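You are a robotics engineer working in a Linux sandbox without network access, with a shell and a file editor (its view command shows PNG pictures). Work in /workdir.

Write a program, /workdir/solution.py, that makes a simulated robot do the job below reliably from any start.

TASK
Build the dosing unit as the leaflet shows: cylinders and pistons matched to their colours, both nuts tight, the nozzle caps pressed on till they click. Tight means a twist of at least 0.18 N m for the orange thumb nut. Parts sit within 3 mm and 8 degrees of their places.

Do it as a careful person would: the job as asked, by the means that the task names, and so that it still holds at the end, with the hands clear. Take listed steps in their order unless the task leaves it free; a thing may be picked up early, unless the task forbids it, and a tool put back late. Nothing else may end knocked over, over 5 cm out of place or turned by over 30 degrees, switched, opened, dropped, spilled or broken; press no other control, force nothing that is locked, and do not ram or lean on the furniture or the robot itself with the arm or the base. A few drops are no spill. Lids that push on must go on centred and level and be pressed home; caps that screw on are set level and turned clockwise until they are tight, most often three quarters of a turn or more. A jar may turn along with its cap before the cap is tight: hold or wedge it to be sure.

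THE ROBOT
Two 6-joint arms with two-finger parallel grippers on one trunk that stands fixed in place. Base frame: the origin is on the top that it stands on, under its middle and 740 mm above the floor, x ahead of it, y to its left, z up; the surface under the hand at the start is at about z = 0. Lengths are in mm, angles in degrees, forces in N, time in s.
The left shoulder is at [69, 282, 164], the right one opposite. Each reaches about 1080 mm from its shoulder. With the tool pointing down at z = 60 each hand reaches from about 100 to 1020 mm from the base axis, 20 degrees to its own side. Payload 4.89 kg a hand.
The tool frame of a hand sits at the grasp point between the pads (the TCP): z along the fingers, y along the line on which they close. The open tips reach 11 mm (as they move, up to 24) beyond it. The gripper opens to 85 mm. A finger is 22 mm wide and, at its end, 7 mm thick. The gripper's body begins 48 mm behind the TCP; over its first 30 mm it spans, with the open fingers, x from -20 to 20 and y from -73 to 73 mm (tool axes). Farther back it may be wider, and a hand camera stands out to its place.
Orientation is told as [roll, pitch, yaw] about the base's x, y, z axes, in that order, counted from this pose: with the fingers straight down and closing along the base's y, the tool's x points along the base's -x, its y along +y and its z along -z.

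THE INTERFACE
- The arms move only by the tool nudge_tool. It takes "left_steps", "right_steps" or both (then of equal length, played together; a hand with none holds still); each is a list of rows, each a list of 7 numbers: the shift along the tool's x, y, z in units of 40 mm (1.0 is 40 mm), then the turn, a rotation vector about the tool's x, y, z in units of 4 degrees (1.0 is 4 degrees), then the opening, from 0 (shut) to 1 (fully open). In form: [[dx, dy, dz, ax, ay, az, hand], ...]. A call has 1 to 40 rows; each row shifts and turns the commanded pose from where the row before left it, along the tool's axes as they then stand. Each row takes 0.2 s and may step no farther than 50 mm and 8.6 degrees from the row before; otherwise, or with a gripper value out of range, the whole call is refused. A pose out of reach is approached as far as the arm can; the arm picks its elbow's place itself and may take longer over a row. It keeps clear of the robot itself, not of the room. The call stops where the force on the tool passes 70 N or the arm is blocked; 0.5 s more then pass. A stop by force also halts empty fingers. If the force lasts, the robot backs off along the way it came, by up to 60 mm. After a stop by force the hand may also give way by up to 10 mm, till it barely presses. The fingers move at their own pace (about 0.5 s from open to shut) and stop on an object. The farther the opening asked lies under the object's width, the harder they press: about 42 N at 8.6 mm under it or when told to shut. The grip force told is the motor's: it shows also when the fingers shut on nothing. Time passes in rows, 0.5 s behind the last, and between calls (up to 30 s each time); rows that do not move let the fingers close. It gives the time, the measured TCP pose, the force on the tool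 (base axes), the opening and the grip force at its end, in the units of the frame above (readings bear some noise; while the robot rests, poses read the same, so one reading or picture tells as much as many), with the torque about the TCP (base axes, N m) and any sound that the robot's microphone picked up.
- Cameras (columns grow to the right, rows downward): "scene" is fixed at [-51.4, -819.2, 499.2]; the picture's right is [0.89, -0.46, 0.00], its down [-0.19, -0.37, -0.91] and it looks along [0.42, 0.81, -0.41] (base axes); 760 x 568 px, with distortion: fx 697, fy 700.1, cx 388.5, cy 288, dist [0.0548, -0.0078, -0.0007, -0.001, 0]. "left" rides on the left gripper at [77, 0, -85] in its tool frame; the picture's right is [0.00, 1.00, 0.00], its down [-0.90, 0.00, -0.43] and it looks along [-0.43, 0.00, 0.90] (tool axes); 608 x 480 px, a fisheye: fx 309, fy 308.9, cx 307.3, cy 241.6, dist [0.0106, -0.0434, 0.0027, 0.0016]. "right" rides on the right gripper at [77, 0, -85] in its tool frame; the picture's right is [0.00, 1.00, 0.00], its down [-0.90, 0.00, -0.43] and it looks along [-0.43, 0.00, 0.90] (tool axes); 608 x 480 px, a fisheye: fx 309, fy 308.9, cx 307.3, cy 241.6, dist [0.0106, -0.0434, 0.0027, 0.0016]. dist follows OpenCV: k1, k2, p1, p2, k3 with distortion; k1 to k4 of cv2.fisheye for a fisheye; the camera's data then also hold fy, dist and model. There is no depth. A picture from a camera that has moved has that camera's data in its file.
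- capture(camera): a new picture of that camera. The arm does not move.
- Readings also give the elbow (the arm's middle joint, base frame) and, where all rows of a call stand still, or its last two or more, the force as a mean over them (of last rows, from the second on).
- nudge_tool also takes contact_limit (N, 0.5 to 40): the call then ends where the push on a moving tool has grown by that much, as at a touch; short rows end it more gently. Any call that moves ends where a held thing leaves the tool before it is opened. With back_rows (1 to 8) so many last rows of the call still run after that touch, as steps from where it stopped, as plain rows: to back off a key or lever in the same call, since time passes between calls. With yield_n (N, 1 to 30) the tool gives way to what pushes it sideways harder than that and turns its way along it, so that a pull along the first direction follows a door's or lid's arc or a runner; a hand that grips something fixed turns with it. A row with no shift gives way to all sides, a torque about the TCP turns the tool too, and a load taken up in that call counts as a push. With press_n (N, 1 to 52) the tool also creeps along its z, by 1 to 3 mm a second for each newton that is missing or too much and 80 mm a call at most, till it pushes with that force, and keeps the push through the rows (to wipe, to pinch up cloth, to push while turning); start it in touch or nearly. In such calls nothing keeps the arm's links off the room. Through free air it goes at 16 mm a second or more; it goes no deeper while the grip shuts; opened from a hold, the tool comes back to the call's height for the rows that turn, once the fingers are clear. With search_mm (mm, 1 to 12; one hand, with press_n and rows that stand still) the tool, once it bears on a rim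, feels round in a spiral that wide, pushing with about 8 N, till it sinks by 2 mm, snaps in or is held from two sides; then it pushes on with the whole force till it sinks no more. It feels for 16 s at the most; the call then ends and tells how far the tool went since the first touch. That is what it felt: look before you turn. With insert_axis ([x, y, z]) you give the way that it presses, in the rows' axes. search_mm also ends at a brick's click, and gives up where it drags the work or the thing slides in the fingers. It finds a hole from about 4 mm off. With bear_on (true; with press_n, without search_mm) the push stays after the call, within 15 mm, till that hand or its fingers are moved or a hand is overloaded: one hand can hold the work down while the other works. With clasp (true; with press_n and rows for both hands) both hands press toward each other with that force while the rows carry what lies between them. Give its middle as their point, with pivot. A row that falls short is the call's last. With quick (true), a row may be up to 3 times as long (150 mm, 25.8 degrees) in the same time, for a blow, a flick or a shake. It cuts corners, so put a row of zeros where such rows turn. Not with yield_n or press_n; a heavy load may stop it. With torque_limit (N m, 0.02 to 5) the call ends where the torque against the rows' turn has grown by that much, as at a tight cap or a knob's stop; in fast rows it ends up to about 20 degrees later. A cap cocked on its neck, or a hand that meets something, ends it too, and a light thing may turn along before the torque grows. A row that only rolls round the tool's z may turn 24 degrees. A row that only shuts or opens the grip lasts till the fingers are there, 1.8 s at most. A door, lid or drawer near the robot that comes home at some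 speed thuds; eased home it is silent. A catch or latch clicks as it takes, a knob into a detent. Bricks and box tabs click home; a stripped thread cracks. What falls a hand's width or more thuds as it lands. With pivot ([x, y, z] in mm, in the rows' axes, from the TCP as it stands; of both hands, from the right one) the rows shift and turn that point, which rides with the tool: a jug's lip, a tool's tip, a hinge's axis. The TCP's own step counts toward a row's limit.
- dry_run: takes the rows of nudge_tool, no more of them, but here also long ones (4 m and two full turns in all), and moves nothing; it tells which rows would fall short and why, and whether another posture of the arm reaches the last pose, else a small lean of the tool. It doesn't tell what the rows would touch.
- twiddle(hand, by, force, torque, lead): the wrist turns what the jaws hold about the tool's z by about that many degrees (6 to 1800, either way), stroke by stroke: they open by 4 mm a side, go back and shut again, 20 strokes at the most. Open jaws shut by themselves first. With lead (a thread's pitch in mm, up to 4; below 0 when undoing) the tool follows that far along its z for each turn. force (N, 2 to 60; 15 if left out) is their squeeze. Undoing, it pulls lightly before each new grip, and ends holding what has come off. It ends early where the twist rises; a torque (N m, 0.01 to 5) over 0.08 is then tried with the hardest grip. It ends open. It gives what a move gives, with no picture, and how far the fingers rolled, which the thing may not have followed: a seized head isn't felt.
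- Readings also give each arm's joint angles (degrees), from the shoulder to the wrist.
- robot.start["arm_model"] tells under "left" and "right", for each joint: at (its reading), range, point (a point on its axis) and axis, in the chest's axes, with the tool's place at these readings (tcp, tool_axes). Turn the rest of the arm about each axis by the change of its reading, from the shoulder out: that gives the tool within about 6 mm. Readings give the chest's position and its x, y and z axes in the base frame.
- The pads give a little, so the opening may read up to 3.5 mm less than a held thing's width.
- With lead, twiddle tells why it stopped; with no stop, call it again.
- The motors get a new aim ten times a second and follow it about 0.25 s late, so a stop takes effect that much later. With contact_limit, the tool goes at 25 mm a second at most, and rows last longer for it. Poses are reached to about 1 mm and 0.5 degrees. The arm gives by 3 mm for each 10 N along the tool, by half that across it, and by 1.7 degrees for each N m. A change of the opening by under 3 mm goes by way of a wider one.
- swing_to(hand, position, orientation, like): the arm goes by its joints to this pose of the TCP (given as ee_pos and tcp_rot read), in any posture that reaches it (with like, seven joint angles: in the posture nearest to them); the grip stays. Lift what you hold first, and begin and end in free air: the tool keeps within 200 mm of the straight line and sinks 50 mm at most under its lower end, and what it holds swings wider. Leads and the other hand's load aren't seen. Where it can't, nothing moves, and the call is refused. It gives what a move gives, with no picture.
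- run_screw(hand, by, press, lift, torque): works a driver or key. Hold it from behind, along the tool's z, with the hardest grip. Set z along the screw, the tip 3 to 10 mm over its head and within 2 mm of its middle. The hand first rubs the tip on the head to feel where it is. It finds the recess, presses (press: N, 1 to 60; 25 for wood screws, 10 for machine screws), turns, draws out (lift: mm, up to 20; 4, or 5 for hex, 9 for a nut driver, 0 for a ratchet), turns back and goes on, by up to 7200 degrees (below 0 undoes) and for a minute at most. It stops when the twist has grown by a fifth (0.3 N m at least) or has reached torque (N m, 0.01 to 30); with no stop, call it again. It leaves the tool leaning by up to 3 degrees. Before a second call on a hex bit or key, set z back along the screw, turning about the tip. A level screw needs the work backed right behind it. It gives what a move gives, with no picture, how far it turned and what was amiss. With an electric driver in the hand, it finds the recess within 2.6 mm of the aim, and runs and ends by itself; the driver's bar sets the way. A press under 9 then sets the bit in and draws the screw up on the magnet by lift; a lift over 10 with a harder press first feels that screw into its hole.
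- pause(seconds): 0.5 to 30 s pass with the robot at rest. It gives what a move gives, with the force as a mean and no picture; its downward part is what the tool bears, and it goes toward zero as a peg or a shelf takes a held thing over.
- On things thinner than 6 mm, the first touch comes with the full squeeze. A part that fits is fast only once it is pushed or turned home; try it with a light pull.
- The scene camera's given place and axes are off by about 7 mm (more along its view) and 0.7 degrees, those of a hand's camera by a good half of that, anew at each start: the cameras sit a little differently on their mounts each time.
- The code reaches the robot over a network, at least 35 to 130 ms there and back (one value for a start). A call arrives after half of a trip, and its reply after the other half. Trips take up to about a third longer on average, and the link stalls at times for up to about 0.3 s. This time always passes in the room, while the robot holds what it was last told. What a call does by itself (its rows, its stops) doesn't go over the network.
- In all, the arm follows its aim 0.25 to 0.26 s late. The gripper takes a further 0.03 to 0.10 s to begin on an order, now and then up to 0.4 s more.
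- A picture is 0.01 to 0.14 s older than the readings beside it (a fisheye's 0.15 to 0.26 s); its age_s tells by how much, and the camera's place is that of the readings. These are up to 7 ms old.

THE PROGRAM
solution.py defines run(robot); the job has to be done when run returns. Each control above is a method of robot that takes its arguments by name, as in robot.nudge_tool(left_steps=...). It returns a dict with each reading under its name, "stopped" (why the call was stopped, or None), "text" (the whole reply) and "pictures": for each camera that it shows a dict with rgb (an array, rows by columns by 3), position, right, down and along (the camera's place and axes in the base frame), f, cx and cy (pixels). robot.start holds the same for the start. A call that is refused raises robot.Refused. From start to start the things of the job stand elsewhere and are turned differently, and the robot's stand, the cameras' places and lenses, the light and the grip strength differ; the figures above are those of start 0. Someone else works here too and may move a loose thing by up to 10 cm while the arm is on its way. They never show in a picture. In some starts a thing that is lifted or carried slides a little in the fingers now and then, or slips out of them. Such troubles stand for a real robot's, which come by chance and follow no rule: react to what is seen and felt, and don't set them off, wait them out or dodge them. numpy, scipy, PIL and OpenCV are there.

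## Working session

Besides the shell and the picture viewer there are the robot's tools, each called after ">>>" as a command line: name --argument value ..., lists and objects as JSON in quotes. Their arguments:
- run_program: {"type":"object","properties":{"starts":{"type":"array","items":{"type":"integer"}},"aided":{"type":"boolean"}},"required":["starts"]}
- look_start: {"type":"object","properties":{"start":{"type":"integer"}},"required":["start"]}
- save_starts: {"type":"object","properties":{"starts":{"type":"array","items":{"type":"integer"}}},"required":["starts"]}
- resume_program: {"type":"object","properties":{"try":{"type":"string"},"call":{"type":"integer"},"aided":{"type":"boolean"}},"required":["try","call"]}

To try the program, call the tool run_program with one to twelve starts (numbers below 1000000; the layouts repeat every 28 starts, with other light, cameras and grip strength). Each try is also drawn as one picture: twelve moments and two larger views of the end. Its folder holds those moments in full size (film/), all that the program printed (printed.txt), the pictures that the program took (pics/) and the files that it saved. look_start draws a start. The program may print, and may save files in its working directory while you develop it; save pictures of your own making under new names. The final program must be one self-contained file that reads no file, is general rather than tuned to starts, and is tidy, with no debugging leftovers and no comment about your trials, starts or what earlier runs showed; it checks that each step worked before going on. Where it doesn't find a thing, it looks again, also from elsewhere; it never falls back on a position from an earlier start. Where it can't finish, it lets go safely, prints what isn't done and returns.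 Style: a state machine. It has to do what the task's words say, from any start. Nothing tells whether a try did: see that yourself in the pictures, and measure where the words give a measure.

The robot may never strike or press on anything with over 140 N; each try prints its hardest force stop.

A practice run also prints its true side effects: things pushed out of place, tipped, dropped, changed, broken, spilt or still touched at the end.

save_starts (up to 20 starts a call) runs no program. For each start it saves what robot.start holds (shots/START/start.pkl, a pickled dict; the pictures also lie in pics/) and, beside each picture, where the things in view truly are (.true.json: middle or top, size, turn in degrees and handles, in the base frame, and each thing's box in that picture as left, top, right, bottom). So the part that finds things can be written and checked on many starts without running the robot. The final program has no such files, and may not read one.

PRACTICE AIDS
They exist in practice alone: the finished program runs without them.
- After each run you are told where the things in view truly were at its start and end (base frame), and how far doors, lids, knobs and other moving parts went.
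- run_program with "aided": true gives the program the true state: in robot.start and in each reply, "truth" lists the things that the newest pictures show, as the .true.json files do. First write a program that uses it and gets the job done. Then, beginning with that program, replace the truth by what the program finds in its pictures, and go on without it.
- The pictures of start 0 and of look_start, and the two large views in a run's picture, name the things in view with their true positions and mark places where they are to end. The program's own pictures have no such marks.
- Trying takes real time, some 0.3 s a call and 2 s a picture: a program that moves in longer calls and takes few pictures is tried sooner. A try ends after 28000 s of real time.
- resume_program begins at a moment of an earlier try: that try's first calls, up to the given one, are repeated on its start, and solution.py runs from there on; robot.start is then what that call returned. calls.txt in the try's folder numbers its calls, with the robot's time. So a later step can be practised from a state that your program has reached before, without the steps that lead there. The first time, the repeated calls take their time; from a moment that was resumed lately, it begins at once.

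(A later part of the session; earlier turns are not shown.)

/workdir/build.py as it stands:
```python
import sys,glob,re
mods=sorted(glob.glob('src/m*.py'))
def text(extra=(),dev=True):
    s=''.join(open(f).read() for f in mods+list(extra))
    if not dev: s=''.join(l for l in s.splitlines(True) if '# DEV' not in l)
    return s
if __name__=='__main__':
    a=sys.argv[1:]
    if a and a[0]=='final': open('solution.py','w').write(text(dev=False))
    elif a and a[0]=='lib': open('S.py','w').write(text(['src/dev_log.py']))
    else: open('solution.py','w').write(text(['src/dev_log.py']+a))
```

```bash
cd /workdir && cat src/m4_finding.py src/m5_world.py
```

```text
# ---------------------------------------------------------------- finding parts in pictures

BULK = OTHER  # grey that belongs to something too broad to be a nozzle
GOOD_MATCH = 0.5


def agreement(colour):
    """How well each label seen (columns) bears out each label expected (rows)."""
    table = np.full((12, 10), -0.8)
    table[PAINT, [GREY, DARK, BULK, MAT]] = -0.3, 0.0, -0.3, -1
    table[GREY, [GREY, DARK, BULK, MAT]] = 1, 0.4, 0, -0.8
    table[DARK, [GREY, DARK, BULK]] = 0.5, 1, 0.5
    table[OUTSIDE] = 0.3
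    table[OUTSIDE, MAT] = 1
    if colour == GREY:
        table[OUTSIDE, GREY] = -0.3
    else:
        table[[PAINT, GREY, DARK, OUTSIDE], colour] = 1, 0, 0, -1
    table[:, HIDDEN] = 0
    return table


def mark_slim(view, known):
    """Gives a view labels for finding grey parts: known solids are hidden, and broad grey areas are bulk."""
    shape = view.labels.shape
    pixels = np.dstack(np.mgrid[0.5:shape[0]:2, 0.5:shape[1]:2][::-1])
    taken = np.isfinite(known.cast(view.origin, view.rays(pixels).reshape(-1, 3))).reshape(pixels.shape[:2])
    taken = cv2.dilate(cv2.resize(taken.astype(np.uint8), shape[::-1]), np.ones((3, 3))) > 0
    mat = (view.labels == MAT).astype(np.float32)
    weights = cv2.blur(mat, (41, 41))[..., None] + 1e-3
    contrast = np.log((view.image + 2) / (cv2.blur(view.image * mat[..., None], (41, 41)) / weights + 2))
    steel = (mat > 0) & (contrast[..., 0] - contrast[..., 2] + 0.3 * contrast[..., 1].clip(0) > 0.11)
    labels = np.where(steel, GREY, view.labels)
    grey = np.isin(labels, (GREY, DARK)) & ~taken
    pixels_per_mm = cv2.resize(view.focal[0] / norm(view.at_height(pixels[::4, ::4], 12) - view.origin), shape[::-1])
    view.girth = cv2.distanceTransform(grey.astype(np.uint8), cv2.DIST_L2, 5) / pixels_per_mm
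    bulk = cv2.distanceTransform((view.girth < 13).astype(np.uint8), cv2.DIST_L2, 5) / pixels_per_mm < 14
    view.slim = np.where(taken, HIDDEN, np.where(grey & bulk, BULK, labels))


def match(shape, colour, view, keys, axes):
    """How well a view shows a shape with its key point and axis at each of some guesses, up to 1."""
    toward = unit(view.origin - keys)
    rise = (toward * axes).sum(1)
    which = np.rint(np.degrees(np.arccos(np.clip(rise, -1, 1))) / 10).astype(int)
    front = unit(toward - rise[:, None] * axes + 1e-6)
    points, expected, discs = (column[which] for column in shape.portraits)
    points = keys[:, None] + points @ np.stack([front, np.cross(axes, front), axes], 1)
    seen = view.labels_at(points, view.slim if colour == GREY else None)
    marks, shown = agreement(colour)[expected, seen], seen != HIDDEN

    def mean(chosen):
        return (marks * chosen).sum(1) / np.maximum((shown & chosen).sum(1), 0.6 * chosen.sum(1) + 0.01)

    weakest = inside = mean(discs >= 0)
    for disc in shape.telling:
        weakest = np.where((discs == disc).sum(1) > 5, np.minimum(weakest, mean(discs == disc)), weakest)
    return 0.3 * inside + 0.35 * weakest + 0.35 * mean(discs < 0)


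def witnesses(views, point, screens, most=5):
    """The nearest views that show a point."""
    found = []
    for view in sorted(views, key=lambda view: norm(view.origin - point)):
        if (len(found) < most and unit(view.origin - point)[2] > 0.4
                and (view.labels_at(circle(point, Z, 10, 6)[0]) != HIDDEN).all()
                and not screens.hide(point, view.origin)):
            found.append(view)
    return found


def joint_match(shape, colour, views, keys, axes):
    marks = np.sort([match(shape, colour, view, keys, axes) for view in views], axis=0)
    return marks[max(0, len(views) - 3):].mean(0)


def seeds(view, colour):
    """Pixels where a part of this colour may be."""
    if colour == GREY:
        mask = (view.slim != BULK) & (view.girth > 3) & (view.girth == ndimage.maximum_filter(view.girth, 11))
        least = 1
    else:
        mask, least = view.labels == colour, 15
    _, _, stats, middles = cv2.connectedComponentsWithStats((mask & ~view.fingers).astype(np.uint8))
    return middles[1:][stats[1:, cv2.CC_STAT_AREA] >= least]


def slanted(turn, rise):
    turn, rise = np.radians(np.broadcast_arrays(turn, rise))
    return np.stack([np.cos(turn) * np.cos(rise), np.sin(turn) * np.cos(rise), np.sin(rise)], -1)


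def attitudes(shape):
    """The ways that a shape may rest, as turn and rise of its axis: lying, on either end, leaning."""
    ways = [lattice(np.arange(0, 360, 15.0), [shape.lying])]
    if shape is not NOZZLE:
        ways.append([[0, 90], [0, -90]])
    if shape.length > 30:
        ways.append(lattice(np.arange(0, 360, 30.0), [-65, -40, -20, 25, 45, 65]))
    return np.concatenate(ways)


def is_steady(shape, rise):
    return np.isin(rise, (90, -90, shape.lying))


def guess_at(shape, colour, view, pixel, views, world):
    """The best guess at a part near a pixel: its match, key point, turn and rise."""
    ways = np.repeat(attitudes(shape), 3, axis=0)
    axes = slanted(*ways.T)
    heights = shape.rest_height(axes) + world.floor_at(view.at_height(pixel, PLATE_TOP + shape.radius))
    keys = view.at_height(pixel, heights[:, None])
    keys += unit((keys - view.origin) * [1, 1, 0]) * np.resize([0, 0.35, 0.8], len(keys))[:, None] * shape.radius
    bias = np.where(ways[:, 1] == 90, 0.08, np.where(is_steady(shape, ways[:, 1]), 0, -0.1))
    marks = match(shape, colour, view, keys, axes) + bias
    random, best = np.random.default_rng(0), (-1, None, 0, 0)
    leaders = [max(np.flatnonzero(ways[:, 1] == rise), key=marks.__getitem__) for rise in np.unique(ways[:, 1])]
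    for index in sorted(leaders, key=lambda index: -marks[index])[:4]:
        key, (turn, rise) = keys[index], ways[index]
        if marks[index] < 0.2 or not world.has_room(key):
            continue
        spheres = carry_spheres(resting_frame(shape, key, turn, rise), shape.spheres)
        if not is_steady(shape, rise) and world.screens.clearance(spheres) > 5:
            continue
        shown = witnesses(views, key + shape.radius * Z, world.screens)
        if not shown or joint_match(shape, colour, shown, key[None], axes[index, None])[0] < 0.05:
            continue
        floor = key[2] - shape.rest_height(axes[index])
        for spread in (3, 2, 1.2, 0.7):
            noise = spread * random.normal(size=(60, 4))
            noise[0] = 0
            turns, rises = turn + 3 * noise[:, 2], rise + 3 * noise[:, 3] * ~is_steady(shape, rise)
            trials = np.c_[key[:2] + noise[:, :2], floor + shape.rest_height(slanted(turns, rises))]
            trial_marks = joint_match(shape, colour, shown, trials, slanted(turns, rises)) + bias[index]
            pick = trial_marks.argmax()
            key, turn, rise = trials[pick], turns[pick], rises[pick]
        if trial_marks[pick] > best[0]:
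            best = trial_marks[pick], key, turn, rise
    return best


def resting_frame(shape, key, turn, rise):
    axis = slanted(turn, rise)
    return axial_frame(key - axis * shape.key_height, axis)


def search(shape, colour, views, world):
    """All places where the views show such a part, best first, as match and frame."""
    found = []
    if colour == GREY:
        known = Solids(world.fixtures + [solid for part in world.parts if part.shape is not shape for solid in part.solids])
        for view in views:
            mark_slim(view, known)
    for view in views:
        for pixel in seeds(view, colour):
            ray = view.rays(pixel)
            if ray[2] > -0.45 or any(norm(np.cross(key - view.origin, ray)) < shape.radius + 2 for _, key, _, _ in found):
                continue
            if world.has_room(view.at_height(pixel, shape.radius)) or shape.length > 30:
                guess = guess_at(shape, colour, view, pixel, views, world)
                if guess[0] > GOOD_MATCH - 0.1:
                    found.append(guess)
    return [(mark, resting_frame(shape, *place)) for mark, *place in sorted(found, key=lambda guess: -guess[0])]


def search_slab(slab, floor, views):
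    """The match and frame of the likeliest place of a slab: a dark block with the mat along its sides."""
    xs, ys = np.arange(-40, 720, 3.0), np.arange(-600, 600, 3.0)
    cells = lattice(xs, ys, [floor + slab.length - 2])
    dark, mat, count = np.zeros((3, len(cells)), np.float32)
    for view in views:
        sombre = np.isin(view.labels, (GREY, DARK)) & (view.image.max(2) < 115)
        seen = view.labels_at(cells, np.where(sombre, DARK, np.where(view.labels == DARK, GREY, view.labels)))
        good = (seen != HIDDEN) & (norm(cells[:, :2] - view.origin[:2]) < 0.9 * view.origin[2])
        dark += good & (seen == DARK)
        mat += good & (seen == MAT)
        count += good
    dark, mat = ((votes / np.maximum(count, 1)).reshape(len(xs), len(ys)) for votes in (dark, mat))
    grid, best = 3.0 * np.mgrid[-43:44, -43:44].transpose(1, 2, 0), (-1, None)
    for yaw in np.arange(-90, 90, 2.5):
        side, along = (np.abs(grid @ rotation(Z * yaw)[:2, :2]) - (slab.radius, slab.half_length)).transpose(2, 0, 1)
        inside = (side < -1) & (along < 0)
        beside = (side > 4) & (side < 10) & (along < 0)
        ends = (side < 0) & (along > 3) & (along < 12)
        marks = (cv2.filter2D(dark, -1, 0.65 * inside / inside.sum() - 0.2 * ends / ends.sum())
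                 + cv2.filter2D(mat, -1, 0.35 * beside / beside.sum() - 0.5 * inside / inside.sum()))
        if marks.max() > best[0]:
            best = marks.max(), level_frame(*cells[marks.argmax(), :2], floor, yaw)
    return best


def refine(part, views, reaches=(4, 2, 1.5)):
    """Fits a part's frame to the edges in some views; gives the share of its outline that was found."""
    shape, key = part.shape, part.key
    turn, rise = bearing(part.axis), round(90 - angle_between(part.axis, Z), 1)
    if isinstance(shape, Slab):
        old, doubt = part.frame, [5, 5, 2, 3, 1, 0.3]

        def locate(numbers):
            return old @ pose(numbers[:3], rotation(numbers[[4, 5, 3]]))
    else:
        floor = key[2] - shape.rest_height(part.axis)
        doubt = [5, 5, 10, 0.001 if is_steady(shape, rise) else 8]

        def locate(numbers):
            way = turn + numbers[2], rise + numbers[3] * ~is_steady(shape, rise)
            return resting_frame(shape, np.r_[key[:2] + numbers[:2], floor + shape.rest_height(slanted(*way))], *way)

    numbers, share = fit_edges(views, shape.outline, locate, np.zeros(len(doubt)), doubt, reaches)
    part.frame = locate(numbers)
    return share


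# ---------------------------------------------------------------- what stands on the table

ORIGIN = np.eye(4)
TABLE = box(ORIGIN, (-2000, -2000, -200), (2000, 2000, 0))
TRUNK = [pillar(ORIGIN, 0, 0, 0, 52, 50), box(ORIGIN, (-36, -36, 40), (36, 36, 86)),
         box(ORIGIN, (-125, -28, 76), (71, 28, 102)), pillar(pose((-5, 0, 90), rotation(-Y * 14)), 0, 0, 0, 900, 24),
         *(pillar(ORIGIN, ARM_FOOT[0], y, 0, top, radius) for y in (ARM_FOOT[1], -ARM_FOOT[1])
           for top, radius in ((25, 77), (235, 63)))]
LEAFLET_WIDTH, LEAFLET_HEIGHT, LEAFLET_LEAN = 420.0, 265.0, 28.0


def base_solids(frame):
    return [box(frame, (-88, -115, 0), (32, 115, PLATE_TOP)), box(frame, (-41, -138, 0), (-15, 138, 7)),
            box(frame, (-78, -96, PLATE_TOP), (-58, 96, RAIL_TOP)),
            *(pillar(frame, 0, y, 0, top, radius) for y in (-POST_Y, POST_Y)
              for top, radius in ((POST_TOP, 7), (STUD_TOP, 3.2)))]


def rest_solids(bar):
    """The rest on which the bar lies at first."""
    return [box(bar, (-6, -80, -12), (6, 80, -6)), *(box(bar, (-23, y - 7, -12), (23, y + 7, 0)) for y in (-75, 75))]


class MatMap:
    """Where the views see the mat past a point: nothing can stand there."""

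    STEP = 3.0

    def __init__(self, views):
        self.views = views
        self.xs, self.ys = np.arange(90, 850, self.STEP), np.arange(-760, 620, self.STEP)
        self.cells = lattice(self.xs, self.ys, [0.0]).reshape(len(self.xs), len(self.ys), 3)
        self.free, self.seen = self.look(self.cells)

    def look(self, points):
        free, seen = np.zeros((2, *points.shape[:-1]), int)
        for view in self.views:
            labels = view.labels_at(points)
            good = (labels != HIDDEN) & (unit(view.origin - points)[..., 2] > 0.5)
            free += good & (labels == MAT)
            seen += good
        return free > seen // 5, seen > 0

    def wall(self):
        """The x at which the table ends."""
        ends = np.where(ndimage.binary_opening(self.free, iterations=2), self.cells[..., 0], 0).max(0)
        return np.percentile(ends[np.abs(self.ys) < 450], 80)

    def leaflet(self, base):
        """The frame at the middle of the leaflet's foot, somewhere behind the base; None if there is none."""
        inside = lattice([5, 15, 40], np.linspace(-205, 205, 22), [0])
        outside = np.r_[lattice([-12, -4], np.linspace(-205, 205, 22), [0]), lattice([5, 20, 40], [-226, -216, 216, 226], [0])]
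        best = 0.55, None
        places = carry(base, lattice(np.arange(45, 200, 3.0), np.arange(-150, 151, 6.0), [0]))
        for yaw in np.arange(-15, 15.1, 1.0):
            axes = base[:3, :3] @ rotation(Z * yaw)
            shares = []
            for points in (outside, inside):
                index = (places[:, None] + points @ axes.T - self.cells[0, 0]) / self.STEP + 0.5
                shares.append(self.free[index[..., 0].astype(int).clip(0, len(self.xs) - 1),
                                        index[..., 1].astype(int).clip(0, len(self.ys) - 1)].mean(1))
            marks = shares[0] - shares[1]
            if marks.max() > best[0]:
                best = marks.max(), pose(places[marks.argmax()], axes)
        return best[1]

    def strangers(self, known):
        """Boxes round whatever else covers the mat, about as high as it is."""
        covered = self.seen & ~self.free
        covered[covered] = known.distances(self.cells[covered] + 4 * Z).min(0) > 9
        patches, count = ndimage.label(ndimage.binary_opening(covered, np.ones((3, 3))))
        solids = []
        for number in range(1, count + 1):
            cells = self.cells[patches == number]
            middle, size, yaw = cv2.minAreaRect(cells[:, :2].astype(np.float32))
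            heights = np.arange(20, 290, 5.0)
            sample = cells[::1 + len(cells) // 150]
            filled = 1 - self.look(sample + heights[:, None, None] * Z)[0].mean(1)
            top = heights[np.argmax(np.r_[filled[:-1] < 0.7, True])]
            half = np.array(size) / 2 + self.STEP
            solids.append(box(level_frame(*middle, 0, yaw), (*-half, 0), (*half, top)))
        return solids


class World:
    """All that is known of the table: the base, the parts, and things to keep clear of."""

    def __init__(self, base, views):
        self.base, self.parts, self.strangers = base, [], []
        self.mat = MatMap(views)
        self.wall = self.mat.wall()
        self.fixtures = TRUNK + base_solids(base) + [box(ORIGIN, (self.wall, -2000, 0), (2000, 2000, 2000))]
        self.leaflet = self.mat.leaflet(base)
        if self.leaflet is not None:
            half, slope = LEAFLET_WIDTH / 2 + 5, LEAFLET_HEIGHT / np.cos(np.radians(LEAFLET_LEAN))
            self.fixtures += [box(self.leaflet @ pose(-X, rotation(Y * LEAFLET_LEAN)), (0, -half, 0), (90, half, slope + 8)),
                              box(self.leaflet, (15, -half, 0), (260, half, 12))]
        mark, frame = search_slab(RACK, 0, views)
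        if mark > GOOD_MATCH:
            rack = Part(RACK, DARK, frame)
            refine(rack, witnesses(views, carry(frame, Z * RACK.length), Solids(self.fixtures)))
            self.fixtures += rack.solids
        self.screens = Solids(self.fixtures)

    def add_strangers(self):
        known = Solids(self.fixtures + [solid for part in self.parts for solid in self.shadow(part)])
        self.strangers = self.mat.strangers(known)

    @staticmethod
    def shadow(part):
        """A part's solids, with the mat that it may hide."""
        if part.frame is None:
            return []
        if part.shape is BAR:
            return [box(part.frame, (-20, -BAR.half_length, -15), (20, BAR.half_length, 8))]
        return [pillar(ORIGIN, x, y, 0, z, radius) for x, y, z, radius in carry_spheres(part.frame, part.shape.spheres)]

    def floor_at(self, point):
        """The height of what a part at this place would rest on."""
        x, y, _ = carry(inverse(self.base), point)
        return PLATE_TOP if -86 < x < 30 and abs(y) < 113 else 0.0

    def has_room(self, point):
        """Whether a loose part may lie with its key point here."""
        return (point[0] > -90 and abs(point[1]) < 560 and self.screens.distances(point[None]).min() > 3)

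    def solids(self, without=None):
        return self.fixtures + self.strangers + [solid for part in self.parts if part is not without for solid in part.solids]

    def free_spots(self, part):
        """A few places on the mat where there is room to put a part down and take it up again."""
        spots = self.mat.cells[::5, ::5][self.mat.free[::5, ::5]]
        spots = spots[(spots[:, 0] > 180) & (spots[:, 0] < 540) & (np.abs(spots[:, 1]) < 340)]
        room = Solids(self.solids(part)).distances(spots + 5 * Z).min(0)
        merits, chosen = np.minimum(room, 110) - 0.1 * np.abs(spots[:, 1]), []
        while len(chosen) < 3 and room[merits.argmax()] > 45 and merits.max() > 0:
            chosen.append(spots[merits.argmax(), :2])
            merits[norm(spots[:, :2] - chosen[-1]) < 150] = 0
        return chosen
```

```bash
cd /workdir && cat src/m6_arm.py src/m7_planning.py
```

```text
# ---------------------------------------------------------------- moving an arm

ROW_SHIFT, ROW_TURN, ROWS_PER_CALL, FULL_GAP = 44.0, 8.0, 40, 85.0


class Setback(Exception):
    """A step did not go as it should."""


def between(start, end, share):
    turn = rotation_vector(start[:3, :3].T @ end[:3, :3])
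    return pose(start[:3, 3] + share * (end[:3, 3] - start[:3, 3]), start[:3, :3] @ rotation(share * turn))


def apart(first, second):
    """The shift and the turn between two poses."""
    step = inverse(first) @ second
    return norm(step[:3, 3]), norm(rotation_vector(step[:3, :3]))


def paced(way):
    """Poses along way(share), one to a row, that start and end gently."""
    shares = np.linspace(0, 1, 25)
    fine = [way(share) for share in shares]
    rows = np.cumsum([0] + [max(np.divide(apart(*pair), (ROW_SHIFT, ROW_TURN))) + 1e-6 for pair in zip(fine, fine[1:])])
    ramp = np.arange(1, 2 + int(rows[-1] + 4))
    pace = np.minimum(np.minimum(ramp, ramp[::-1]), 4)
    return [way(share) for share in np.interp(np.cumsum(pace) / pace.sum() * rows[-1], rows, shares)]


class Arm:
    """One arm with its gripper and its camera."""

    def __init__(self, robot, side, readings):
        self.robot, self.side, self.readings = robot, side, readings
        self.eye = Eye()
        self.opening = 1.0

    @property
    def tool(self):
        turn = Rotation.from_euler('xyz', self.readings[self.side + '_tcp_rot'], degrees=True)
        return pose(self.readings[self.side + '_ee_pos'], turn.as_matrix() @ TOOL_DOWN)

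    @property
    def joints(self):
        return np.delete(self.readings[self.side + '_joint angles'], 2).astype(float)

    @property
    def gap(self):
        return self.readings[self.side + '_finger_gap']

    @property
    def heard(self):
        return str(self.readings.get('heard', ''))

    def call(self, control, **arguments):
        """Uses one of the robot's controls; tells why it was stopped, or None."""
        try:
            reply = getattr(self.robot, control)(**arguments)
        except self.robot.Refused as refusal:
            raise Setback(f'the {self.side} arm refused a move: {refusal}') from refusal
        self.readings.update(reply)
        return reply['stopped']

    def play(self, poses, **options):
        """Leads the tool from where it is through some poses; tells why it was stopped, or None."""
        steps = [inverse(before) @ after for before, after in zip([self.tool] + poses, poses)]
        rows = [np.r_[step[:3, 3] / 40, rotation_vector(step[:3, :3]) / 4, self.opening].tolist() for step in steps]
        for first in range(0, len(rows), ROWS_PER_CALL):
            stopped = self.call('nudge_tool', **{self.side + '_steps': rows[first:first + ROWS_PER_CALL]}, **options)
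            if stopped:
                return stopped
        return None

    def glide(self, poses):
        """Plays poses that lie in free air."""
        stopped = self.play(poses + poses[-1:])
        if stopped or apart(self.tool, poses[-1])[0] > 12:
            raise Setback(f'the {self.side} arm did not get through: {stopped or "it fell short"}')

    def line_to(self, goal):
        start = self.tool
        self.glide(paced(lambda share: between(start, goal, share)))

    def sweep(self, stations):
        """Goes by the joints from one set of joint angles to the next."""
        poses = []
        for start, end in zip(stations, stations[1:]):
            if np.abs(end - start).max() > 0.1:
                poses += paced(lambda share: tool_pose(self.side, start + share * (end - start)))
        if poses:
            self.glide(poses)

    def settle(self, goal, tolerance, point=np.zeros(3)):
        """Takes out what is left of the error in the tool's pose, judged at a point that rides with it."""
        for _ in range(5):
            if norm(carry(self.tool, point) - carry(goal, point)) < tolerance and apart(self.tool, goal)[1] < 2 * tolerance:
                break
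            self.glide([goal])

    def feel_down(self, depths, push):
        """Lowers the tool to these depths, one to a row; tells whether something stopped it."""
        start = self.tool
        stopped = self.play([shifted(start, -Z * depth) for depth in depths], contact_limit=push)
        return stopped is not None

    def open_to(self, gap):
        self.opening = float(np.clip(gap / FULL_GAP, 0, 1))
        self.play([self.tool])

    def look(self):
        picture = self.robot.capture(camera=self.side)['pictures'][self.side]
        return View(self.eye, picture, self.tool, self.gap)


# ---------------------------------------------------------------- keeping clear

LEAST_CLEARANCE, AMPLE = 1.2, 20.0
HOVER = 50.0  # how far above a grip the hand waits and looks


def sphere_gap(first, second):
    return (norm(first[:, None, :3] - second[None, :, :3]) - first[:, 3, None] - second[:, 3]).min()


def arm_solids(side, joints):
    spheres = np.r_[link_spheres(side, joints), carry_spheres(tool_pose(side, joints), np.r_[HAND_BODY, [[0, 0, -25, 60]]])]
    return [pillar(ORIGIN, x, y, z - radius, z + radius, radius) for x, y, z, radius in spheres]


class Room:
    """All that one arm has to keep clear of."""

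    def __init__(self, side, solids):
        self.side, self.solids = side, Solids(solids)

    def clearance(self, tool, gap, load=None):
        """How freely the arm stands with its tool here; load is what it holds, as spheres in the tool's frame."""
        joints = solve_joints(self.side, tool)
        if joints is None:
            return -np.inf
        fingers, body = carry_spheres(tool, finger_spheres(round(gap))), carry_spheres(tool, HAND_BODY)
        links = link_spheres(self.side, joints)
        heights = [(spheres[:, 2] - spheres[:, 3]).min() for spheres in (fingers, body, links)]
        least = min(AMPLE, 8 * (heights[0] - 0.7), heights[1] - 10, heights[2] - 15)
        for spheres, reserve in ((fingers, 0), (body, 3), (links[6:], 8)):
            if least > 0:
                least = min(least, self.solids.clearance(spheres, AMPLE + reserve) - reserve)
        if least > 0:
            least = min(least, sphere_gap(np.r_[body, fingers[::12]], links[:19]) - 10, sphere_gap(links[22:], links[:10]))
        if load is not None:
            load = carry_spheres(tool, load)
            least = min(least, self.solids.clearance(load), (load[:, 2] - load[:, 3]).min())
        return least

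    def shaft(self, tool, gap):
        """The least clearance on the way down to a tool pose."""
        least = AMPLE
        for height in (0, 12, 28, HOVER + 10):
            if least > 0:
                least = min(least, self.clearance(shifted(tool, Z * height), gap))
        return least

    def route(self, start, goal, gap, load=None):
        """Joint angles by way of which the arm gets freely from one tool pose to another; None if there are none."""
        first, last = (solve_joints(self.side, tool, slack=4) for tool in (start, goal))
        if first is None or last is None:
            return None
        ends = [(tool[:3, 3], max(-30, self.clearance(tool, gap, load))) for tool in (start, goal)]

        def is_free(one, other):
            count = 2 + int(np.abs(other - one) @ [0.8, 0.8, 0.6, 0.35, 0.3, 0.15])
            for share in sorted(np.arange(1, count + 1) / count, key=lambda share: (share * 7.3) % 1):
                tool = tool_pose(self.side, one + share * (other - one))
                needed = min(AMPLE - 5, *(room - 1 + 0.1 * norm(tool[:3, 3] - place) for place, room in ends))
                if self.clearance(tool, gap, load) < needed:
                    return False
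            return True

        def detours():
            yield []
            for height in (110, 150, 200, 260, 330, 400):
                raised = [solve_joints(self.side, shifted(tool, Z * max(0, height - tool[2, 3]))) for tool in (start, goal)]
                if all(joints is not None for joints in raised):
                    yield raised
            random = np.random.default_rng(0)
            for _ in range(150):
                raised = [solve_joints(self.side, shifted(tool, Z * random.uniform(0, 200) + random.normal(0, 25, 3)))
                          for tool in (start, goal)]
                middle = first + random.uniform(0.2, 0.8) * (last - first) + random.normal([0, -10, -10, 0, 0, 0], 20)
                if all(joints is not None for joints in raised):
                    yield [raised[0], middle.clip(JOINT_LOW + 1, JOINT_HIGH - 1), raised[1]]

        for detour in detours():
            stations = [first, *detour, last]
            if all(is_free(*pair) for pair in zip(stations, stations[1:])):
                return stations
        return None


# ---------------------------------------------------------------- choosing a grip

# A hold: the tool's axes and the gripped point in the part's frame, how far the pads reach past that
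# point, and how far it lies beside their middle. With a depth under 0 they end short of the point.
Hold = collections.namedtuple('Hold', 'axes point width depth aside cost')
Seat = collections.namedtuple('Seat', 'mouth home drop push')
Target = collections.namedtuple('Target', 'frame mouth drop push')
Plan = collections.namedtuple('Plan', 'cost part side park hold turn pick_gap target place_gap lift')

PAD = lattice(np.linspace(-11, 11, 45), [0], np.linspace(-36, 0, 73))
SLANTS = [0] + [sign * slant for slant in (15, 25, 35, 45, 55, 65, 75, 90, 105, 115, 135, 155) for sign in (1, -1)] + [180]


def slant_axes(slant):
    """The axes of a tool that grips across a part's z and comes at this angle to it."""
    return rotation(-Y * slant) @ np.diag([1.0, -1, -1])


def side_holds(height, width, depth, slants=SLANTS, cost=0):
    return [Hold(slant_axes(slant), Z * height, width, depth, 0, cost) for slant in slants]


HOLDS = {CYLINDER: side_holds(47, 29.8, 10), PISTON: side_holds(56, 21.8, 8), NUT: side_holds(11.5, 28, 7.5),
         CAP: side_holds(8, 16, 5.8), NOZZLE: side_holds(42, 16, 6.3),
         BAR: [Hold(rotation(Z * 90) @ slant_axes(slant), np.array([0, y, 4]), 26, 7, 0, abs(y) / 8)
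               for y in (0, 27, -27, 48, -48) for slant in (0, 20, -20)]}

# Holds that get a nozzle out of a corner: by its needle, or lengthwise by the two faces of its body.
RESCUE_HOLDS = side_holds(21, 4, 5.5, (75, -75, 90, -90, 105, -105), 4) + [
    Hold(np.transpose([-Y * sign, Z * sign, -X]), Z * 42, 16, -4.6, aside, 10) for sign in (1, -1) for aside in (0, 5, -5)]

# The height of a part's lower end where it meets its place and when it is home, how far above
# that it may be let go, and the push (N) that tells that it is home.
SEATS = {CYLINDER: Seat(PLATE_TOP, 12, 4, 12), PISTON: Seat(68, 22, 12, 10), BAR: Seat(STUD_TOP, POST_TOP, 0, 10),
         NUT: Seat(STUD_TOP, 95, 0, 6), NOZZLE: Seat(RAIL_TOP, 32, 15, 5), CAP: Seat(91, 82.3, 0, 5)}


def turns(shape, rolls=(0,)):
    """The turns of a part's frame that leave the part as it is; the bar may also be rolled a little."""
    if shape is not BAR:
        return [pose(axes=rotation(Z * spin)) for spin in range(0, 360, 15)]
    return [pose(Z * shape.key_height, rotation(Z * spin) @ rotation(Y * roll)) @ pose(-Z * shape.key_height)
            for spin in (0, 180) for roll in rolls]


def grip_pose(frame, hold):
    """The tool's pose for a hold on the part in this frame."""
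    axes, point = frame[:3, :3] @ hold.axes, carry(frame, hold.point)
    on_pad = np.array([hold.aside, 0, -hold.depth])
    if hold.depth > 0:
        heights = PAD @ axes[2]
        on_pad = PAD[np.abs(heights - heights.min() - max(1, min(hold.depth, point[2] - 1.8))) < 0.6].mean(0)
    return pose(point - axes @ (on_pad + Z * finger_reach(hold.width)), axes)


def lean(axes):
    """A cost for a tool that does not point down; inf if it can't work so."""
    if axes[2, 2] > -0.3 or abs(axes[2, 1]) > 0.3:
        return np.inf
    return (angle_between(axes[:, 2], -Z) / 20) ** 2 + 40 * abs(axes[2, 1])


def strain(side, tool):
    """A cost for joints near their ends; inf if out of reach."""
    joints = solve_joints(side, tool)
    if joints is None:
        return np.inf
    ends = np.minimum(joints - JOINT_LOW, JOINT_HIGH - joints)
    return abs(joints[5]) / 200 + np.maximum(0, 20 - ends).sum() / 10


def freest(room, options, width, margins, limit):
    """Of some options (cost, tool, ...), the one where open fingers work best, as (cost, gap, tool, ...)."""
    best = None
    options = [(cost + strain(room.side, tool) + (margins[0] - margin) ** 2 / 2, width + 2 * margin, tool, *rest)
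               for cost, tool, *rest in options if cost < limit for margin in margins]
    for cost, gap, tool, *rest in sorted(options, key=lambda option: option[0]):
        if cost + 0.3 > limit:
            break
        clearance = room.shaft(tool, gap)
        cost += max(0, 8 - clearance) ** 2 / 4
        if clearance > LEAST_CLEARANCE and cost < limit:
            limit, best = cost, (cost, gap, tool, *rest)
    return best


def plan_move(part, source, targets, holds, rooms, limit):
    """The best way to take a part from a frame to one of some targets; None if none costs less than limit.

    rooms holds (cost, park, room) for each arm and each place where the other arm may wait.
    """
    sources = [(turn, source @ turn) for turn in turns(part.shape, (0, 8, -8))]
    targets = [target._replace(frame=target.frame @ turn) for target in targets for turn in turns(part.shape)]
    options = []
    for hold in holds:
        picks = [(lean(frame[:3, :3] @ hold.axes), turn, frame) for turn, frame in sources]
        places = [(lean(target.frame[:3, :3] @ hold.axes), target) for target in targets]
        least = [min(option[0] for option in group) for group in (picks, places)]
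        options += [(cost + hold.cost, least, park, room, hold, picks, places) for cost, park, room in rooms]
    best = None
    for cost, least, park, room, hold, picks, places in sorted(options, key=lambda option: option[0] + sum(option[1])):
        if cost + sum(least) + 1 > limit:
            break
        picks = [(leaning, grip_pose(frame, hold), turn) for leaning, turn, frame in picks if leaning < limit]
        pick = freest(room, picks, hold.width, (7, 4, 2.5), limit - cost - least[1])
        if pick is None:
            continue
        pick_cost, pick_gap, tool, turn = pick
        held = inverse(source @ turn) @ tool
        places = [(leaning + lift / 3, shifted(target.frame @ held, Z * lift), target, lift)
                  for leaning, target in places for lift in np.arange(0, target.drop + 1, 3.0)]
        place = freest(room, places, hold.width, (4, 2.5), limit - cost - pick_cost)
        if place is not None:
            place_cost, place_gap, _, target, lift = place
            limit = cost + pick_cost + place_cost
            best = Plan(limit, part, room.side, park, hold, turn, pick_gap, target, place_gap, lift)
    return best


def staging_targets(part, spot):
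    """Ways to put a part down at a spot, from which it is a step nearer to standing upright."""
    shape = part.shape
    if shape is BAR:
        frames = [level_frame(*spot, 0, yaw) for yaw in (0, 45, 90, 135)]
    else:
        stands = part.axis[2] > (0.9 if shape in (NOZZLE, PISTON) else -0.5) and shape is not NOZZLE
        ways = [(0, 90)] if stands else [(turn, shape.lying) for turn in range(0, 360, 90)]
        frames = [resting_frame(shape, np.r_[spot, shape.rest_height(slanted(*way))], *way) for way in ways]
    return [Target(frame, frame[2, 3], 3 * (abs(frame[2, 2]) < 0.5), 4) for frame in frames]


SIDES = {'left': 'right', 'right': 'left'}  # each with the other
PARKS = [np.array([-36.0, -22, 100, 78, 90, -6]), np.array([-85.0, -15, 93, 78, 90, -6])]
EASY, HARD = 12.0, 35.0  # costs of a plan


def parts_of_unit(base, slots):
    """All parts with their seats, in the leaflet's order."""
    places = ([(shape, colour, 0, slot * PITCH) for shape in (CYLINDER, PISTON) for colour, slot in slots.items()]
              + [(BAR, DARK, 0, 0)] + [(NUT, ORANGE, 0, y) for y in (POST_Y, -POST_Y)]
              + [(shape, colour, RAIL_X, slot * PITCH) for shape, colour in ((NOZZLE, GREY), (CAP, PURPLE)) for slot in (0, 1, -1)])
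    return [Part(shape, colour, seat=base @ pose((x, y, SEATS[shape].home))) for shape, colour, x, y in places]


def room_for(world, side, other_joints, without=None):
    return Room(side, world.solids(without) + arm_solids(SIDES[side], other_joints))


def make_plan(world, parts):
    """Of some parts, the one that is best brought to its seat next, and how; else one to put down elsewhere first."""
    def rooms(part):
        return [(6 * number + norm(part.key - carry(MIRROR[side], ARM_FOOT)) / 200, park, room_for(world, side, park, part))
                for side in SIDES for number, park in enumerate(PARKS)]

    def direct(part, source, limit):
        seat, holds = SEATS[part.shape], HOLDS[part.shape]
        return plan_move(part, source, [Target(part.seat, seat.mouth, seat.drop, seat.push)],
                         holds[:1] if part.shape is NUT else holds, rooms(part), limit)

    best = None
    for part in parts:
        if best is None or best.cost > EASY:
            best = direct(part, part.frame, best.cost - 2 if best else 2 * HARD) or best
    for part in parts:
        if best is None or best.cost > HARD:
            targets = [target for spot in world.free_spots(part) for target in staging_targets(part, spot)]
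            targets = [target for target in targets if direct(part, target.frame, HARD - 10)] or targets * (best is None)
            staging = plan_move(part, part.frame, targets, HOLDS[part.shape] + RESCUE_HOLDS * (part.shape is NOZZLE),
                                rooms(part), best.cost - 20 if best else 3 * HARD) if targets else None
            if staging:
                return staging
    return best
```

```bash
cd /workdir && cat src/dev_log.py src/dev_survey.py && cat t_f.py dv.py fake.py && ls runs && python3 build.py lib && timeout 500 python3 t_f.py 012 2>&1 | tail -60
```

```text
import json, time, os
np.set_printoptions(precision=2, suppress=True, linewidth=200)
LOG = {}
def log(*a):
    if os.path.basename(os.getcwd()) == 'workdir': return print(*a)
    if 'f' not in LOG: LOG['f'] = open('log.txt', 'w')
    print(*a, file=LOG['f'], flush=True)

import json, time
LOG = None
def log(*a):
    global LOG
    if LOG is None: LOG = open('log.txt', 'w')
    print(*a, file=LOG, flush=True)

def find_rings(view):
    cells = lattice(np.arange(200, 620, 2.0), np.arange(-330, 270, 2.0), [28.0])
    shape = (210, 300)
    labels = view.labels_at(cells).reshape(shape)
    r = np.hypot(*np.mgrid[-14:15, -14:15]) * 2
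    ring = ((r > 17.5) & (r < 23)).astype(np.float32); rest = ((r < 15) | ((r > 25) & (r < 28))).astype(np.float32)
    k = ring / ring.sum() - rest / rest.sum()
    out = {}
    for c in COLOUR_NAMES:
        s = cv2.filter2D((labels == c).astype(np.float32), -1, k); i = s.argmax(); out[c] = (cells[i], s.max())
    return out

class A:
    def __init__(s, robot, side, sh):
        s.r, s.side, s.sh = robot, side, sh; s.eye = Eye(); s.aim = s.tool; s.open = 1.0
    @property
    def tool(s):
        d = s.sh['last']; return pose(d[s.side + '_ee_pos'], Rotation.from_euler('xyz', d[s.side + '_tcp_rot'], degrees=True).as_matrix() @ TOOL_DOWN)
    def go(s, T):
        q0, q1 = solve_joints(s.side, s.aim), solve_joints(s.side, T)
        if q1 is None: log('unreachable', T[:3, 3]); return False
        for n in range(1, 200):
            P = [tool_pose(s.side, q0 + (q1 - q0) * k / n) for k in range(n + 1)]
            D = [inverse(a) @ b for a, b in zip(P, P[1:])]
            if max(norm(d[:3, 3]) for d in D) < 49 and max(norm(rotation_vector(d[:3, :3])) for d in D) < 8.5: break
        rows = [[*map(float, d[:3, 3] / 40), *map(float, rotation_vector(d[:3, :3]) / 4), s.open] for d in D] + [[0, 0, 0, 0, 0, 0, s.open]] * 2
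        for i in range(0, len(rows), 40):
            s.sh['last'] = s.r.nudge_tool(**{s.side + '_steps': rows[i:i + 40]})
        s.aim = T
        if s.sh['last']['stopped'] or norm(s.tool[:3, 3] - T[:3, 3]) > 5: log('STOP', s.sh['last']['text']); s.aim = s.tool
        return True
    def look(s, tag):
        r = s.r.capture(camera=s.side); s.sh['n'] += 1
        v = View(s.eye, r['pictures'][s.side], s.tool, 85)
        print(json.dumps(dict(tag=tag, side=s.side, tool=s.tool.tolist(), gap=s.sh['last'][s.side + '_finger_gap'], t=s.sh['last']['t'], truth=r.get('truth'))), file=s.sh['meta'], flush=True)
        return v

def run(robot):
    t0 = time.time()
    sh = {'last': robot.start, 'n': 0, 'meta': open('meta.jsonl', 'w')}
    arms = {k: A(robot, k, sh) for k in ('left', 'right')}
    def M(a, T): return MIRROR[a.side] @ T @ MIRROR[a.side]
    park = pointing_down((400, -500, 400), -30)
    for a in arms.values(): a.go(shifted(a.aim, Z * (400 - a.aim[2, 3]))); a.go(M(a, park))
    for a in arms.values():
        views = []
        for p, y in [((330, -370, 330), 0), ((470, -340, 330), 0), ((470, -110, 330), 0), ((290, -90, 330), 0), ((210, -150, 330), -120)]:
            a.go(M(a, pointing_down(p, y))); views.append(a.look('survey'))
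        R = [find_rings(v) for v in views]; best = max(R, key=lambda r: min(s for _, s in r.values()))
        log(a.side, best); c = best[GREEN][0] * [1, 1, 0]
        if min(s for _, s in best.values()) < .4: continue
        s = 1 if a.side == 'right' else -1
        for off, z, y in [((0, 0), 240, -90), ((0, 0), 150, -90), ((-10, 0), 140, 0), ((0, 0), 150, 90)]:
            a.go(pointing_down(c + [*off, z], y * s)); a.look('ring')
        T = pose(c + [-80, 0, 190], rotation(-Y * 30) @ TOOL_DOWN); a.go(T); a.look('ring')
        a.go(pointing_down(c + [-80, 0, 330], 0)); a.go(M(a, park))
    log('time', sh['last']['t'], t0, time.time())
import S,time,sys
from S import *
from dv import *
KINDS=[(CYLINDER,c,1) for c in COLOUR_NAMES]+[(PISTON,c,1) for c in COLOUR_NAMES]+[(NUT,ORANGE,2),(CAP,PURPLE,3),(NOZZLE,GREY,3)]
for run in sorted(glob.glob('runs/'+sys.argv[1]+'*')):
    V,U=survey(S,run[5:]); T=truth(S,V); t=time.time()
    w=World(U['right'][0],V); print(run,'wall',w.wall,'leaflet',w.leaflet[:2,3],bearing(w.leaflet[:3,0]),'%.1fs'%(time.time()-t))
    for sh,c,n in KINDS:
        if sh is NOZZLE:
            m,f=search_slab(BAR,12,V); p=Part(BAR,DARK,f); print('   bar',round(m,2),p.key,'rack',search_slab(RACK,0,V)[0],w.fixtures[-1][0][:3,3]-w.base[:3,3],bearing(w.fixtures[-1][0][:3,0])); refine(p,witnesses(V,p.key+Z*8,w.screens)); w.parts.append(p)
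        t=time.time(); F=search(sh,c,V,w); o=''
        for k,(m,f) in enumerate(F[:n+2]):
            p=Part(sh,c,f); s=refine(p,witnesses(V,p.key+sh.radius*Z,w.screens)) if k<n else 0
            e=min(((norm(p.key-ft-ax*sh.key_height),angle_between(ax,p.axis)) for s2,c2,ft,ax in T if s2 is sh and c2==c))
            o+=' | %.2f %.2f e%.1f/%.0f'%(m,s,*e)+(' BAD %s'%p.key if (e[0]>2 or e[1]>6) and k<n else ' @%s'%p.key.round() if k>=n else '')
            if k<n: w.parts.append(p)
        if sh is NOZZLE or 'BAD' in o or len(F)<n or F[n-1][0]<.75: print('  ',sh.name,c,'%.1fs'%(time.time()-t),o,'MISSING' if len(F)<n else '')
from util import *
PAL=np.array([[70,110,150],[190,190,190],[20,20,20],[255,230,0],[0,200,0],[255,0,0],[255,130,0],[170,0,255],[0,255,255],[90,60,60]],np.uint8)
import importlib, sys
def views(S, run, tags=None):
    "rebuilds the views of a run with module S"
    d=glob.glob(f'runs/{run}*')[0]
    fs=sorted((f for f in glob.glob(d+'/pics/*.png') if not os.path.basename(f).startswith('000_')), key=lambda f:int(os.path.basename(f).split('_')[0]))
    M=[json.loads(l) for l in open(d+'/meta.jsonl')]
    eyes={'left':S.Eye(),'right':S.Eye()}; out=[]
    for f,m in zip(fs,M):
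        if tags and m['tag'] not in tags: continue
        p=json.load(open(f[:-3]+'json')); p['rgb']=load(f)
        v=S.View(eyes[m['side']],p,np.array(m['tool']),m['gap']); v.meta=m; v.side=m['side']; v.rgb=p['rgb']; out.append(v)
    for v in out: v.update()
    return out
def oldviews(S):
    "views of the early start-0 runs, calibrated"
    eyes={'left':S.Eye(),'right':S.Eye()}
    def get(n,run='009'):
        D=pickle.load(open(glob.glob(f'runs/{run}*/{n}.pkl')[0],'rb')); s=list(D['pictures'])[0]; d=D['read']
        T=S.pose(d[s+'_ee_pos'],S.Rotation.from_euler('xyz',d[s+'_tcp_rot'],degrees=True).as_matrix()@S.TOOL_DOWN)
        v=S.View(eyes[s],D['pictures'][s],T,d[s+'_finger_gap']); v.side=s; return v
    get('g07','007'); get('g16','007')
    S.calibrate(eyes['right'],[get('g%02d'%i,'007') for i in range(6)]); S.calibrate(eyes['left'],[get('g%02d'%i,'007') for i in (10,11,12,15,13)]+[get('cyly_t'),get('cylg_h')])
    return get
def draw(v,P,k=6,pad=10,box=None,im=None,col=(255,0,255),gain=1.):
    u=v.project(P); lo=np.maximum(u.min(0)-pad,0).astype(int); hi=(u.max(0)+pad).astype(int)
    if box is not None: lo=np.array(box[:2]); hi=np.array(box[2:])
    im=np.clip(up((v.image if im is None else im)[lo[1]:hi[1],lo[0]:hi[0]],k)*gain,0,255).astype(np.uint8).copy()
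    for q in (u-lo+.5)*k-.5: cv2.circle(im,(int(q[0]*16),int(q[1]*16)),20,col,-1,cv2.LINE_AA,4)
    return im
KN={'pump cylinder':'CYLINDER','piston':'PISTON','orange thumb nut':'NUT','purple nozzle cap':'CAP','filling nozzle':'NOZZLE'}
def survey(S,run):
    V=views(S,run); pr=getattr(S,'print',print); S.print=lambda *a:None; U={}
    for side in ('left','right'):
        W=[v for v in V if v.side==side and v.meta['tag'] in ('survey','ring')]; U[side]=S.calibrate(W[0].eye,W)
    S.print=pr
    for v in V: v.update()
    return V,U
def truth(S,V):
    T={(t['name'],tuple(t['centre'])):t for v in V for t in v.meta['truth']}; out=[]
    for t in T.values():
        k=[b for a,b in KN.items() if t['name'].endswith(a)]
        if not k: continue
        sh=getattr(S,k[0]); col=getattr(S,t['name'].split()[0].upper(),S.GREY)
        ax=S.rotation(S.Z*t['yaw'])@S.rotation(S.X*t['tilt'])@S.Z
        out.append((sh,col,np.array(t['centre'])-ax*sh.length/2,ax))
    return out
import S,pickle,time,sys
from S import *
from dv import KN
from lay import things
BX=[425,425,325,425,375,425,425,375,325,375,425,325,425,375,425,375,425,375,425,375,425,425,425,425,425,425,425,375]
BY=[-110,-60,40,-160,40,-60,-60,-10,40,-60,-60,-110,-110,-110,40,-10,-60,-110,-60,-160,40,-160,-110,-10,-60,40,-60,-110]
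class M: pass
def world_of(i):
    T=things(i); lf=[t for t in T.values() if t['name']=='leaflet']; base=level_frame(BX[i],BY[i],0,0)
    w=World.__new__(World); w.base=base; w.wall=BX[i]+319
    c,yaw=(lf[0]['centre'],lf[0]['yaw']+90) if lf else ([BX[i]+211,BY[i],0],0)
    L=level_frame(c[0],c[1],0,yaw)@pose(-96*X); half,slope=215,265/np.cos(np.radians(28))
    w.fixtures=TRUNK+base_solids(base)+[box(ORIGIN,(w.wall,-2000,0),(2000,2000,2000)),box(L@pose(-X,rotation(Y*28)),(0,-half,0),(90,half,slope+8)),box(L,(15,-half,0),(260,half,12))]
    w.strangers=[box(base@pose((62,0,0)) if i==26 else base,(-70.5,-310.5,0),(14.5,-169.5,28)),box(pose((400,BY[i]+680,0)),(-300,-50,0),(300,50,285))]+[pillar(base,x,y,0,25,r) for x,y,r in [(-97,-357,17),(-97,-427,17),(-105,-497,19),(-18,-350,13),(42,-350,13),(72,-410,13),(2,-410,13)]]
    w.screens=Solids(w.fixtures); w.parts=parts_of_unit(base,{3:-1,4:0,5:1})
    for t in T.values():
        k=[b for a,b in KN.items() if t['name'].endswith(a)]
        if 'bar' in t['name']:
            p=w.parts[6]; p.frame=level_frame(*t['centre'][:2],12,t['yaw']+90); w.fixtures+=rest_solids(p.frame)
        if not k: continue
        sh=getattr(S,k[0]); col=getattr(S,t['name'].split()[0].upper(),S.GREY)
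        ax=S.rotation(S.Z*t['yaw'])@S.rotation(S.X*t['tilt'])@S.Z
        if i==13 and sh is PISTON and t['tilt']: ax=slanted(bearing(np.array([71.84,-295.34])-t['centre'][:2]),6.2)
        if t['tilt']==25: ax=slanted(160,65)
        p=[p for p in w.parts if p.shape is sh and p.colour==col and p.frame is None][0]
        f=axial_frame(np.array(t['centre'])-ax*sh.length/2,ax); p.frame=f
        f[2,3]+=sh.rest_height(ax)-p.key[2]
    w.mat=M(); xs,ys=np.arange(90,850,3.),np.arange(-760,620,3.); w.mat.cells=lattice(xs,ys,[0.]).reshape(len(xs),len(ys),3); w.mat.free=np.ones(w.mat.cells.shape[:2],bool)
    return w
def slant(h): return 'F' if h.depth<0 else 'N' if h.width<5 else round(np.degrees(np.arctan2(h.axes[2,0],-h.axes[2,2])))
DRAW=True
def top(w,p,i):
    from util import save,label
    g=lattice(np.arange(110,-110,-1.),np.arange(110,-110,-1.),[0.])+p.key*[1,1,0]; im=np.zeros((len(g),3))+60
    for z in (3,8,20,35,60,90,130,180):
        for so,c in ((w.solids(p),np.array([1,1,1])),(p.solids,np.array([1.6,1.2,0]))):
            im[Solids(so).distances(g+z*Z).min(0)<0]=c*(90+z*.9)
    save(f'v/top_{i:02d}_{p.shape.name}{int(p.key[0])}.png',label(np.clip(im,0,255).reshape(220,220,3).astype(np.uint8),f'{i} {p.key[:2].round()}',s=.4))
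if __name__=='__main__':
  for i in map(int,sys.argv[1:]):
    w=world_of(i); o=f'{i}: '; t0=time.time(); at={s:tool_pose(s,PARKS[0]) for s in SIDES}; bad=''
    for n in range(20):
        todo=[p for p in w.parts if not p.seated]
        if not todo: break
        group=[p for p in todo if p.shape is todo[0].shape]; best=None
        best=make_plan(w,group)
        if not best and DRAW: top(w,group[0],i)
        if not best: o+=f' NONE {[(str(p),p.key.round()) for p in group]}'; group[0].frame=group[0].seat; group[0].seated=True; continue
        p,pl=best.part,best; direct=norm(pl.target.frame[:3,3]-p.seat[:3,3])<1
        if pl.cost>(30 if p.shape is NOZZLE else 12) or not direct: o+=f' | {p} {pl.side[0]}{"*" if pl.park[0]<-50 else ""} c{pl.cost:.0f} b{slant(pl.hold)} g{pl.pick_gap-pl.hold.width:.0f}/{pl.place_gap-pl.hold.width:.0f} l{pl.lift:.0f}'+('' if direct else f' STAGE {p.key.round()}')
        room=room_for(w,pl.side,pl.park,p); f=p.frame@pl.turn; g=grip_pose(f,pl.hold); grip=inverse(g)@f
        hover=shifted(g,Z*HOVER); over=shifted(pl.target.frame@inverse(grip),Z*(pl.target.mouth-pl.target.frame[2,3]+25))
        r1=room.route(at[pl.side],hover,pl.pick_gap); r2=room.route(hover,over,pl.hold.width,carry_spheres(grip,p.shape.spheres))
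        if r1 is None or r2 is None: o+=f' [route {p} {r1 and len(r1)} {r2 and len(r2)}]'
        at[pl.side]=shifted(over,Z*30); at[SIDES[pl.side]]=tool_pose(SIDES[pl.side],pl.park)
        p.frame=pl.target.frame; p.seated=direct
    print(o,'  %.0fs'%(time.time()-t0),flush=True)
003_start2
004_start0
005_start0
007_start0
008_start0
009_start0
010_start0
011_start0
012_start2802
012_start2805
012_start2808
012_start2813
012_start2825
012_start2827
runs/012_start2802 wall 645.0 leaflet [417.87   9.75] 3.9736124351664754 1.4s
   cap 7 0.3s  | 1.08 0.78 e0.7/0 | 1.08 0.80 e1.4/0 | 0.88 0.55 e0.7/180 BAD [207.83  -8.47   8.2 ] 
   bar 0.92 [170.  99.  16.] rack 0.9640678 [ -28.06 -239.12   14.55] -0.04455099358600147
   nozzle 1 2.3s  | 0.98 0.74 e0.6/1 | 0.95 0.73 e0.6/2 | 0.91 0.65 e0.2/0 | 0.91 0.00 e0.4/3 @[371.  34.   8.] | 0.78 0.00 e8.3/56 @[370.  31.  16.] 
runs/012_start2805 wall 744.0 leaflet [527.01 -48.25] -0.07989914361861264 1.3s
   bar 0.91 [242.  51.  16.] rack 0.9482654 [ -28.12 -239.64   14.42] -0.15172907905683136
   nozzle 1 2.1s  | 0.99 0.63 e0.5/0 | 0.99 0.70 e0.4/0 | 0.77 0.44 e109.4/59 BAD [ 473.1 -426.2    7.9] | 0.70 0.00 e33.7/93 @[ 452. -295.   27.] | 0.66 0.00 e103.4/75 @[ 471. -420.    8.] 
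runs/012_start2808 wall 645.0 leaflet [438.83  33.76] -0.011993370711320858 1.3s
   bar 0.89 [146.  84.  16.] rack 0.9488536 [ -27.91 -239.53   14.22] -0.07356293754323351
   nozzle 1 2.4s  | 0.96 0.67 e0.2/0 | 0.92 0.80 e1.1/1 | 0.86 0.75 e0.6/0 | 0.82 0.00 e4.7/1 @[418. -28.   8.] | 0.82 0.00 e595.7/70 @[-22. 383.  30.] 
runs/012_start2813 wall 693.0 leaflet [ 491.95 -115.88] 0.029604455194486064 1.4s
   piston 4 1.2s  | 0.92 0.82 e10.1/27 BAD [  71.84 -295.34   11.77] | 0.45 0.00 e332.1/96 @[113.  35.  15.] | 0.43 0.00 e345.6/49 @[362. -96.  40.] 
   bar 0.91 [254.   3.  16.] rack 0.9470518 [ -28.19 -239.49   14.82] -0.013039467409744113
   nozzle 1 2.6s  | 1.00 0.65 e0.7/3 | 0.94 0.74 e0.3/0 | 0.92 0.61 e3.2/1 BAD [ 165.61 -235.51    7.9 ] | 0.82 0.00 e576.8/109 @[-18. 386.  31.] | 0.74 0.00 e97.4/136 @[ 424. -478.    8.] 
runs/012_start2825 wall 744.0 leaflet [523.91   3.83] -0.03767512316320502 1.5s
   bar 0.89 [236.  60.  16.] rack 0.9609046 [ -28.17 -239.37   14.61] -0.07547883662410206
   nozzle 1 2.7s  | 0.98 0.69 e0.2/2 | 0.71 0.48 e6.2/42 BAD [324.99  11.3   14.21] | 0.70 0.48 e0.6/2 | 0.70 0.00 e1.1/1 @[358. -88.   8.] | 0.70 0.00 e11.6/93 @[350. -85.  16.] 
runs/012_start2827 wall 693.0 leaflet [ 470.88 -140.14] -2.0322405701311816 1.5s
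   bar 0.92 [215. -48.  16.] rack 0.99082935 [ 344.1  -324.92   14.  ] 0.0
   nozzle 1 2.5s  | 0.97 0.70 e0.5/1 | 0.96 0.76 e0.3/0 | 0.96 0.77 e0.4/0 | 0.71 0.00 e99.2/10 @[ 445. -516.    8.] | 0.71 0.00 e66.6/4 @[ 427. -479.    8.] 
```

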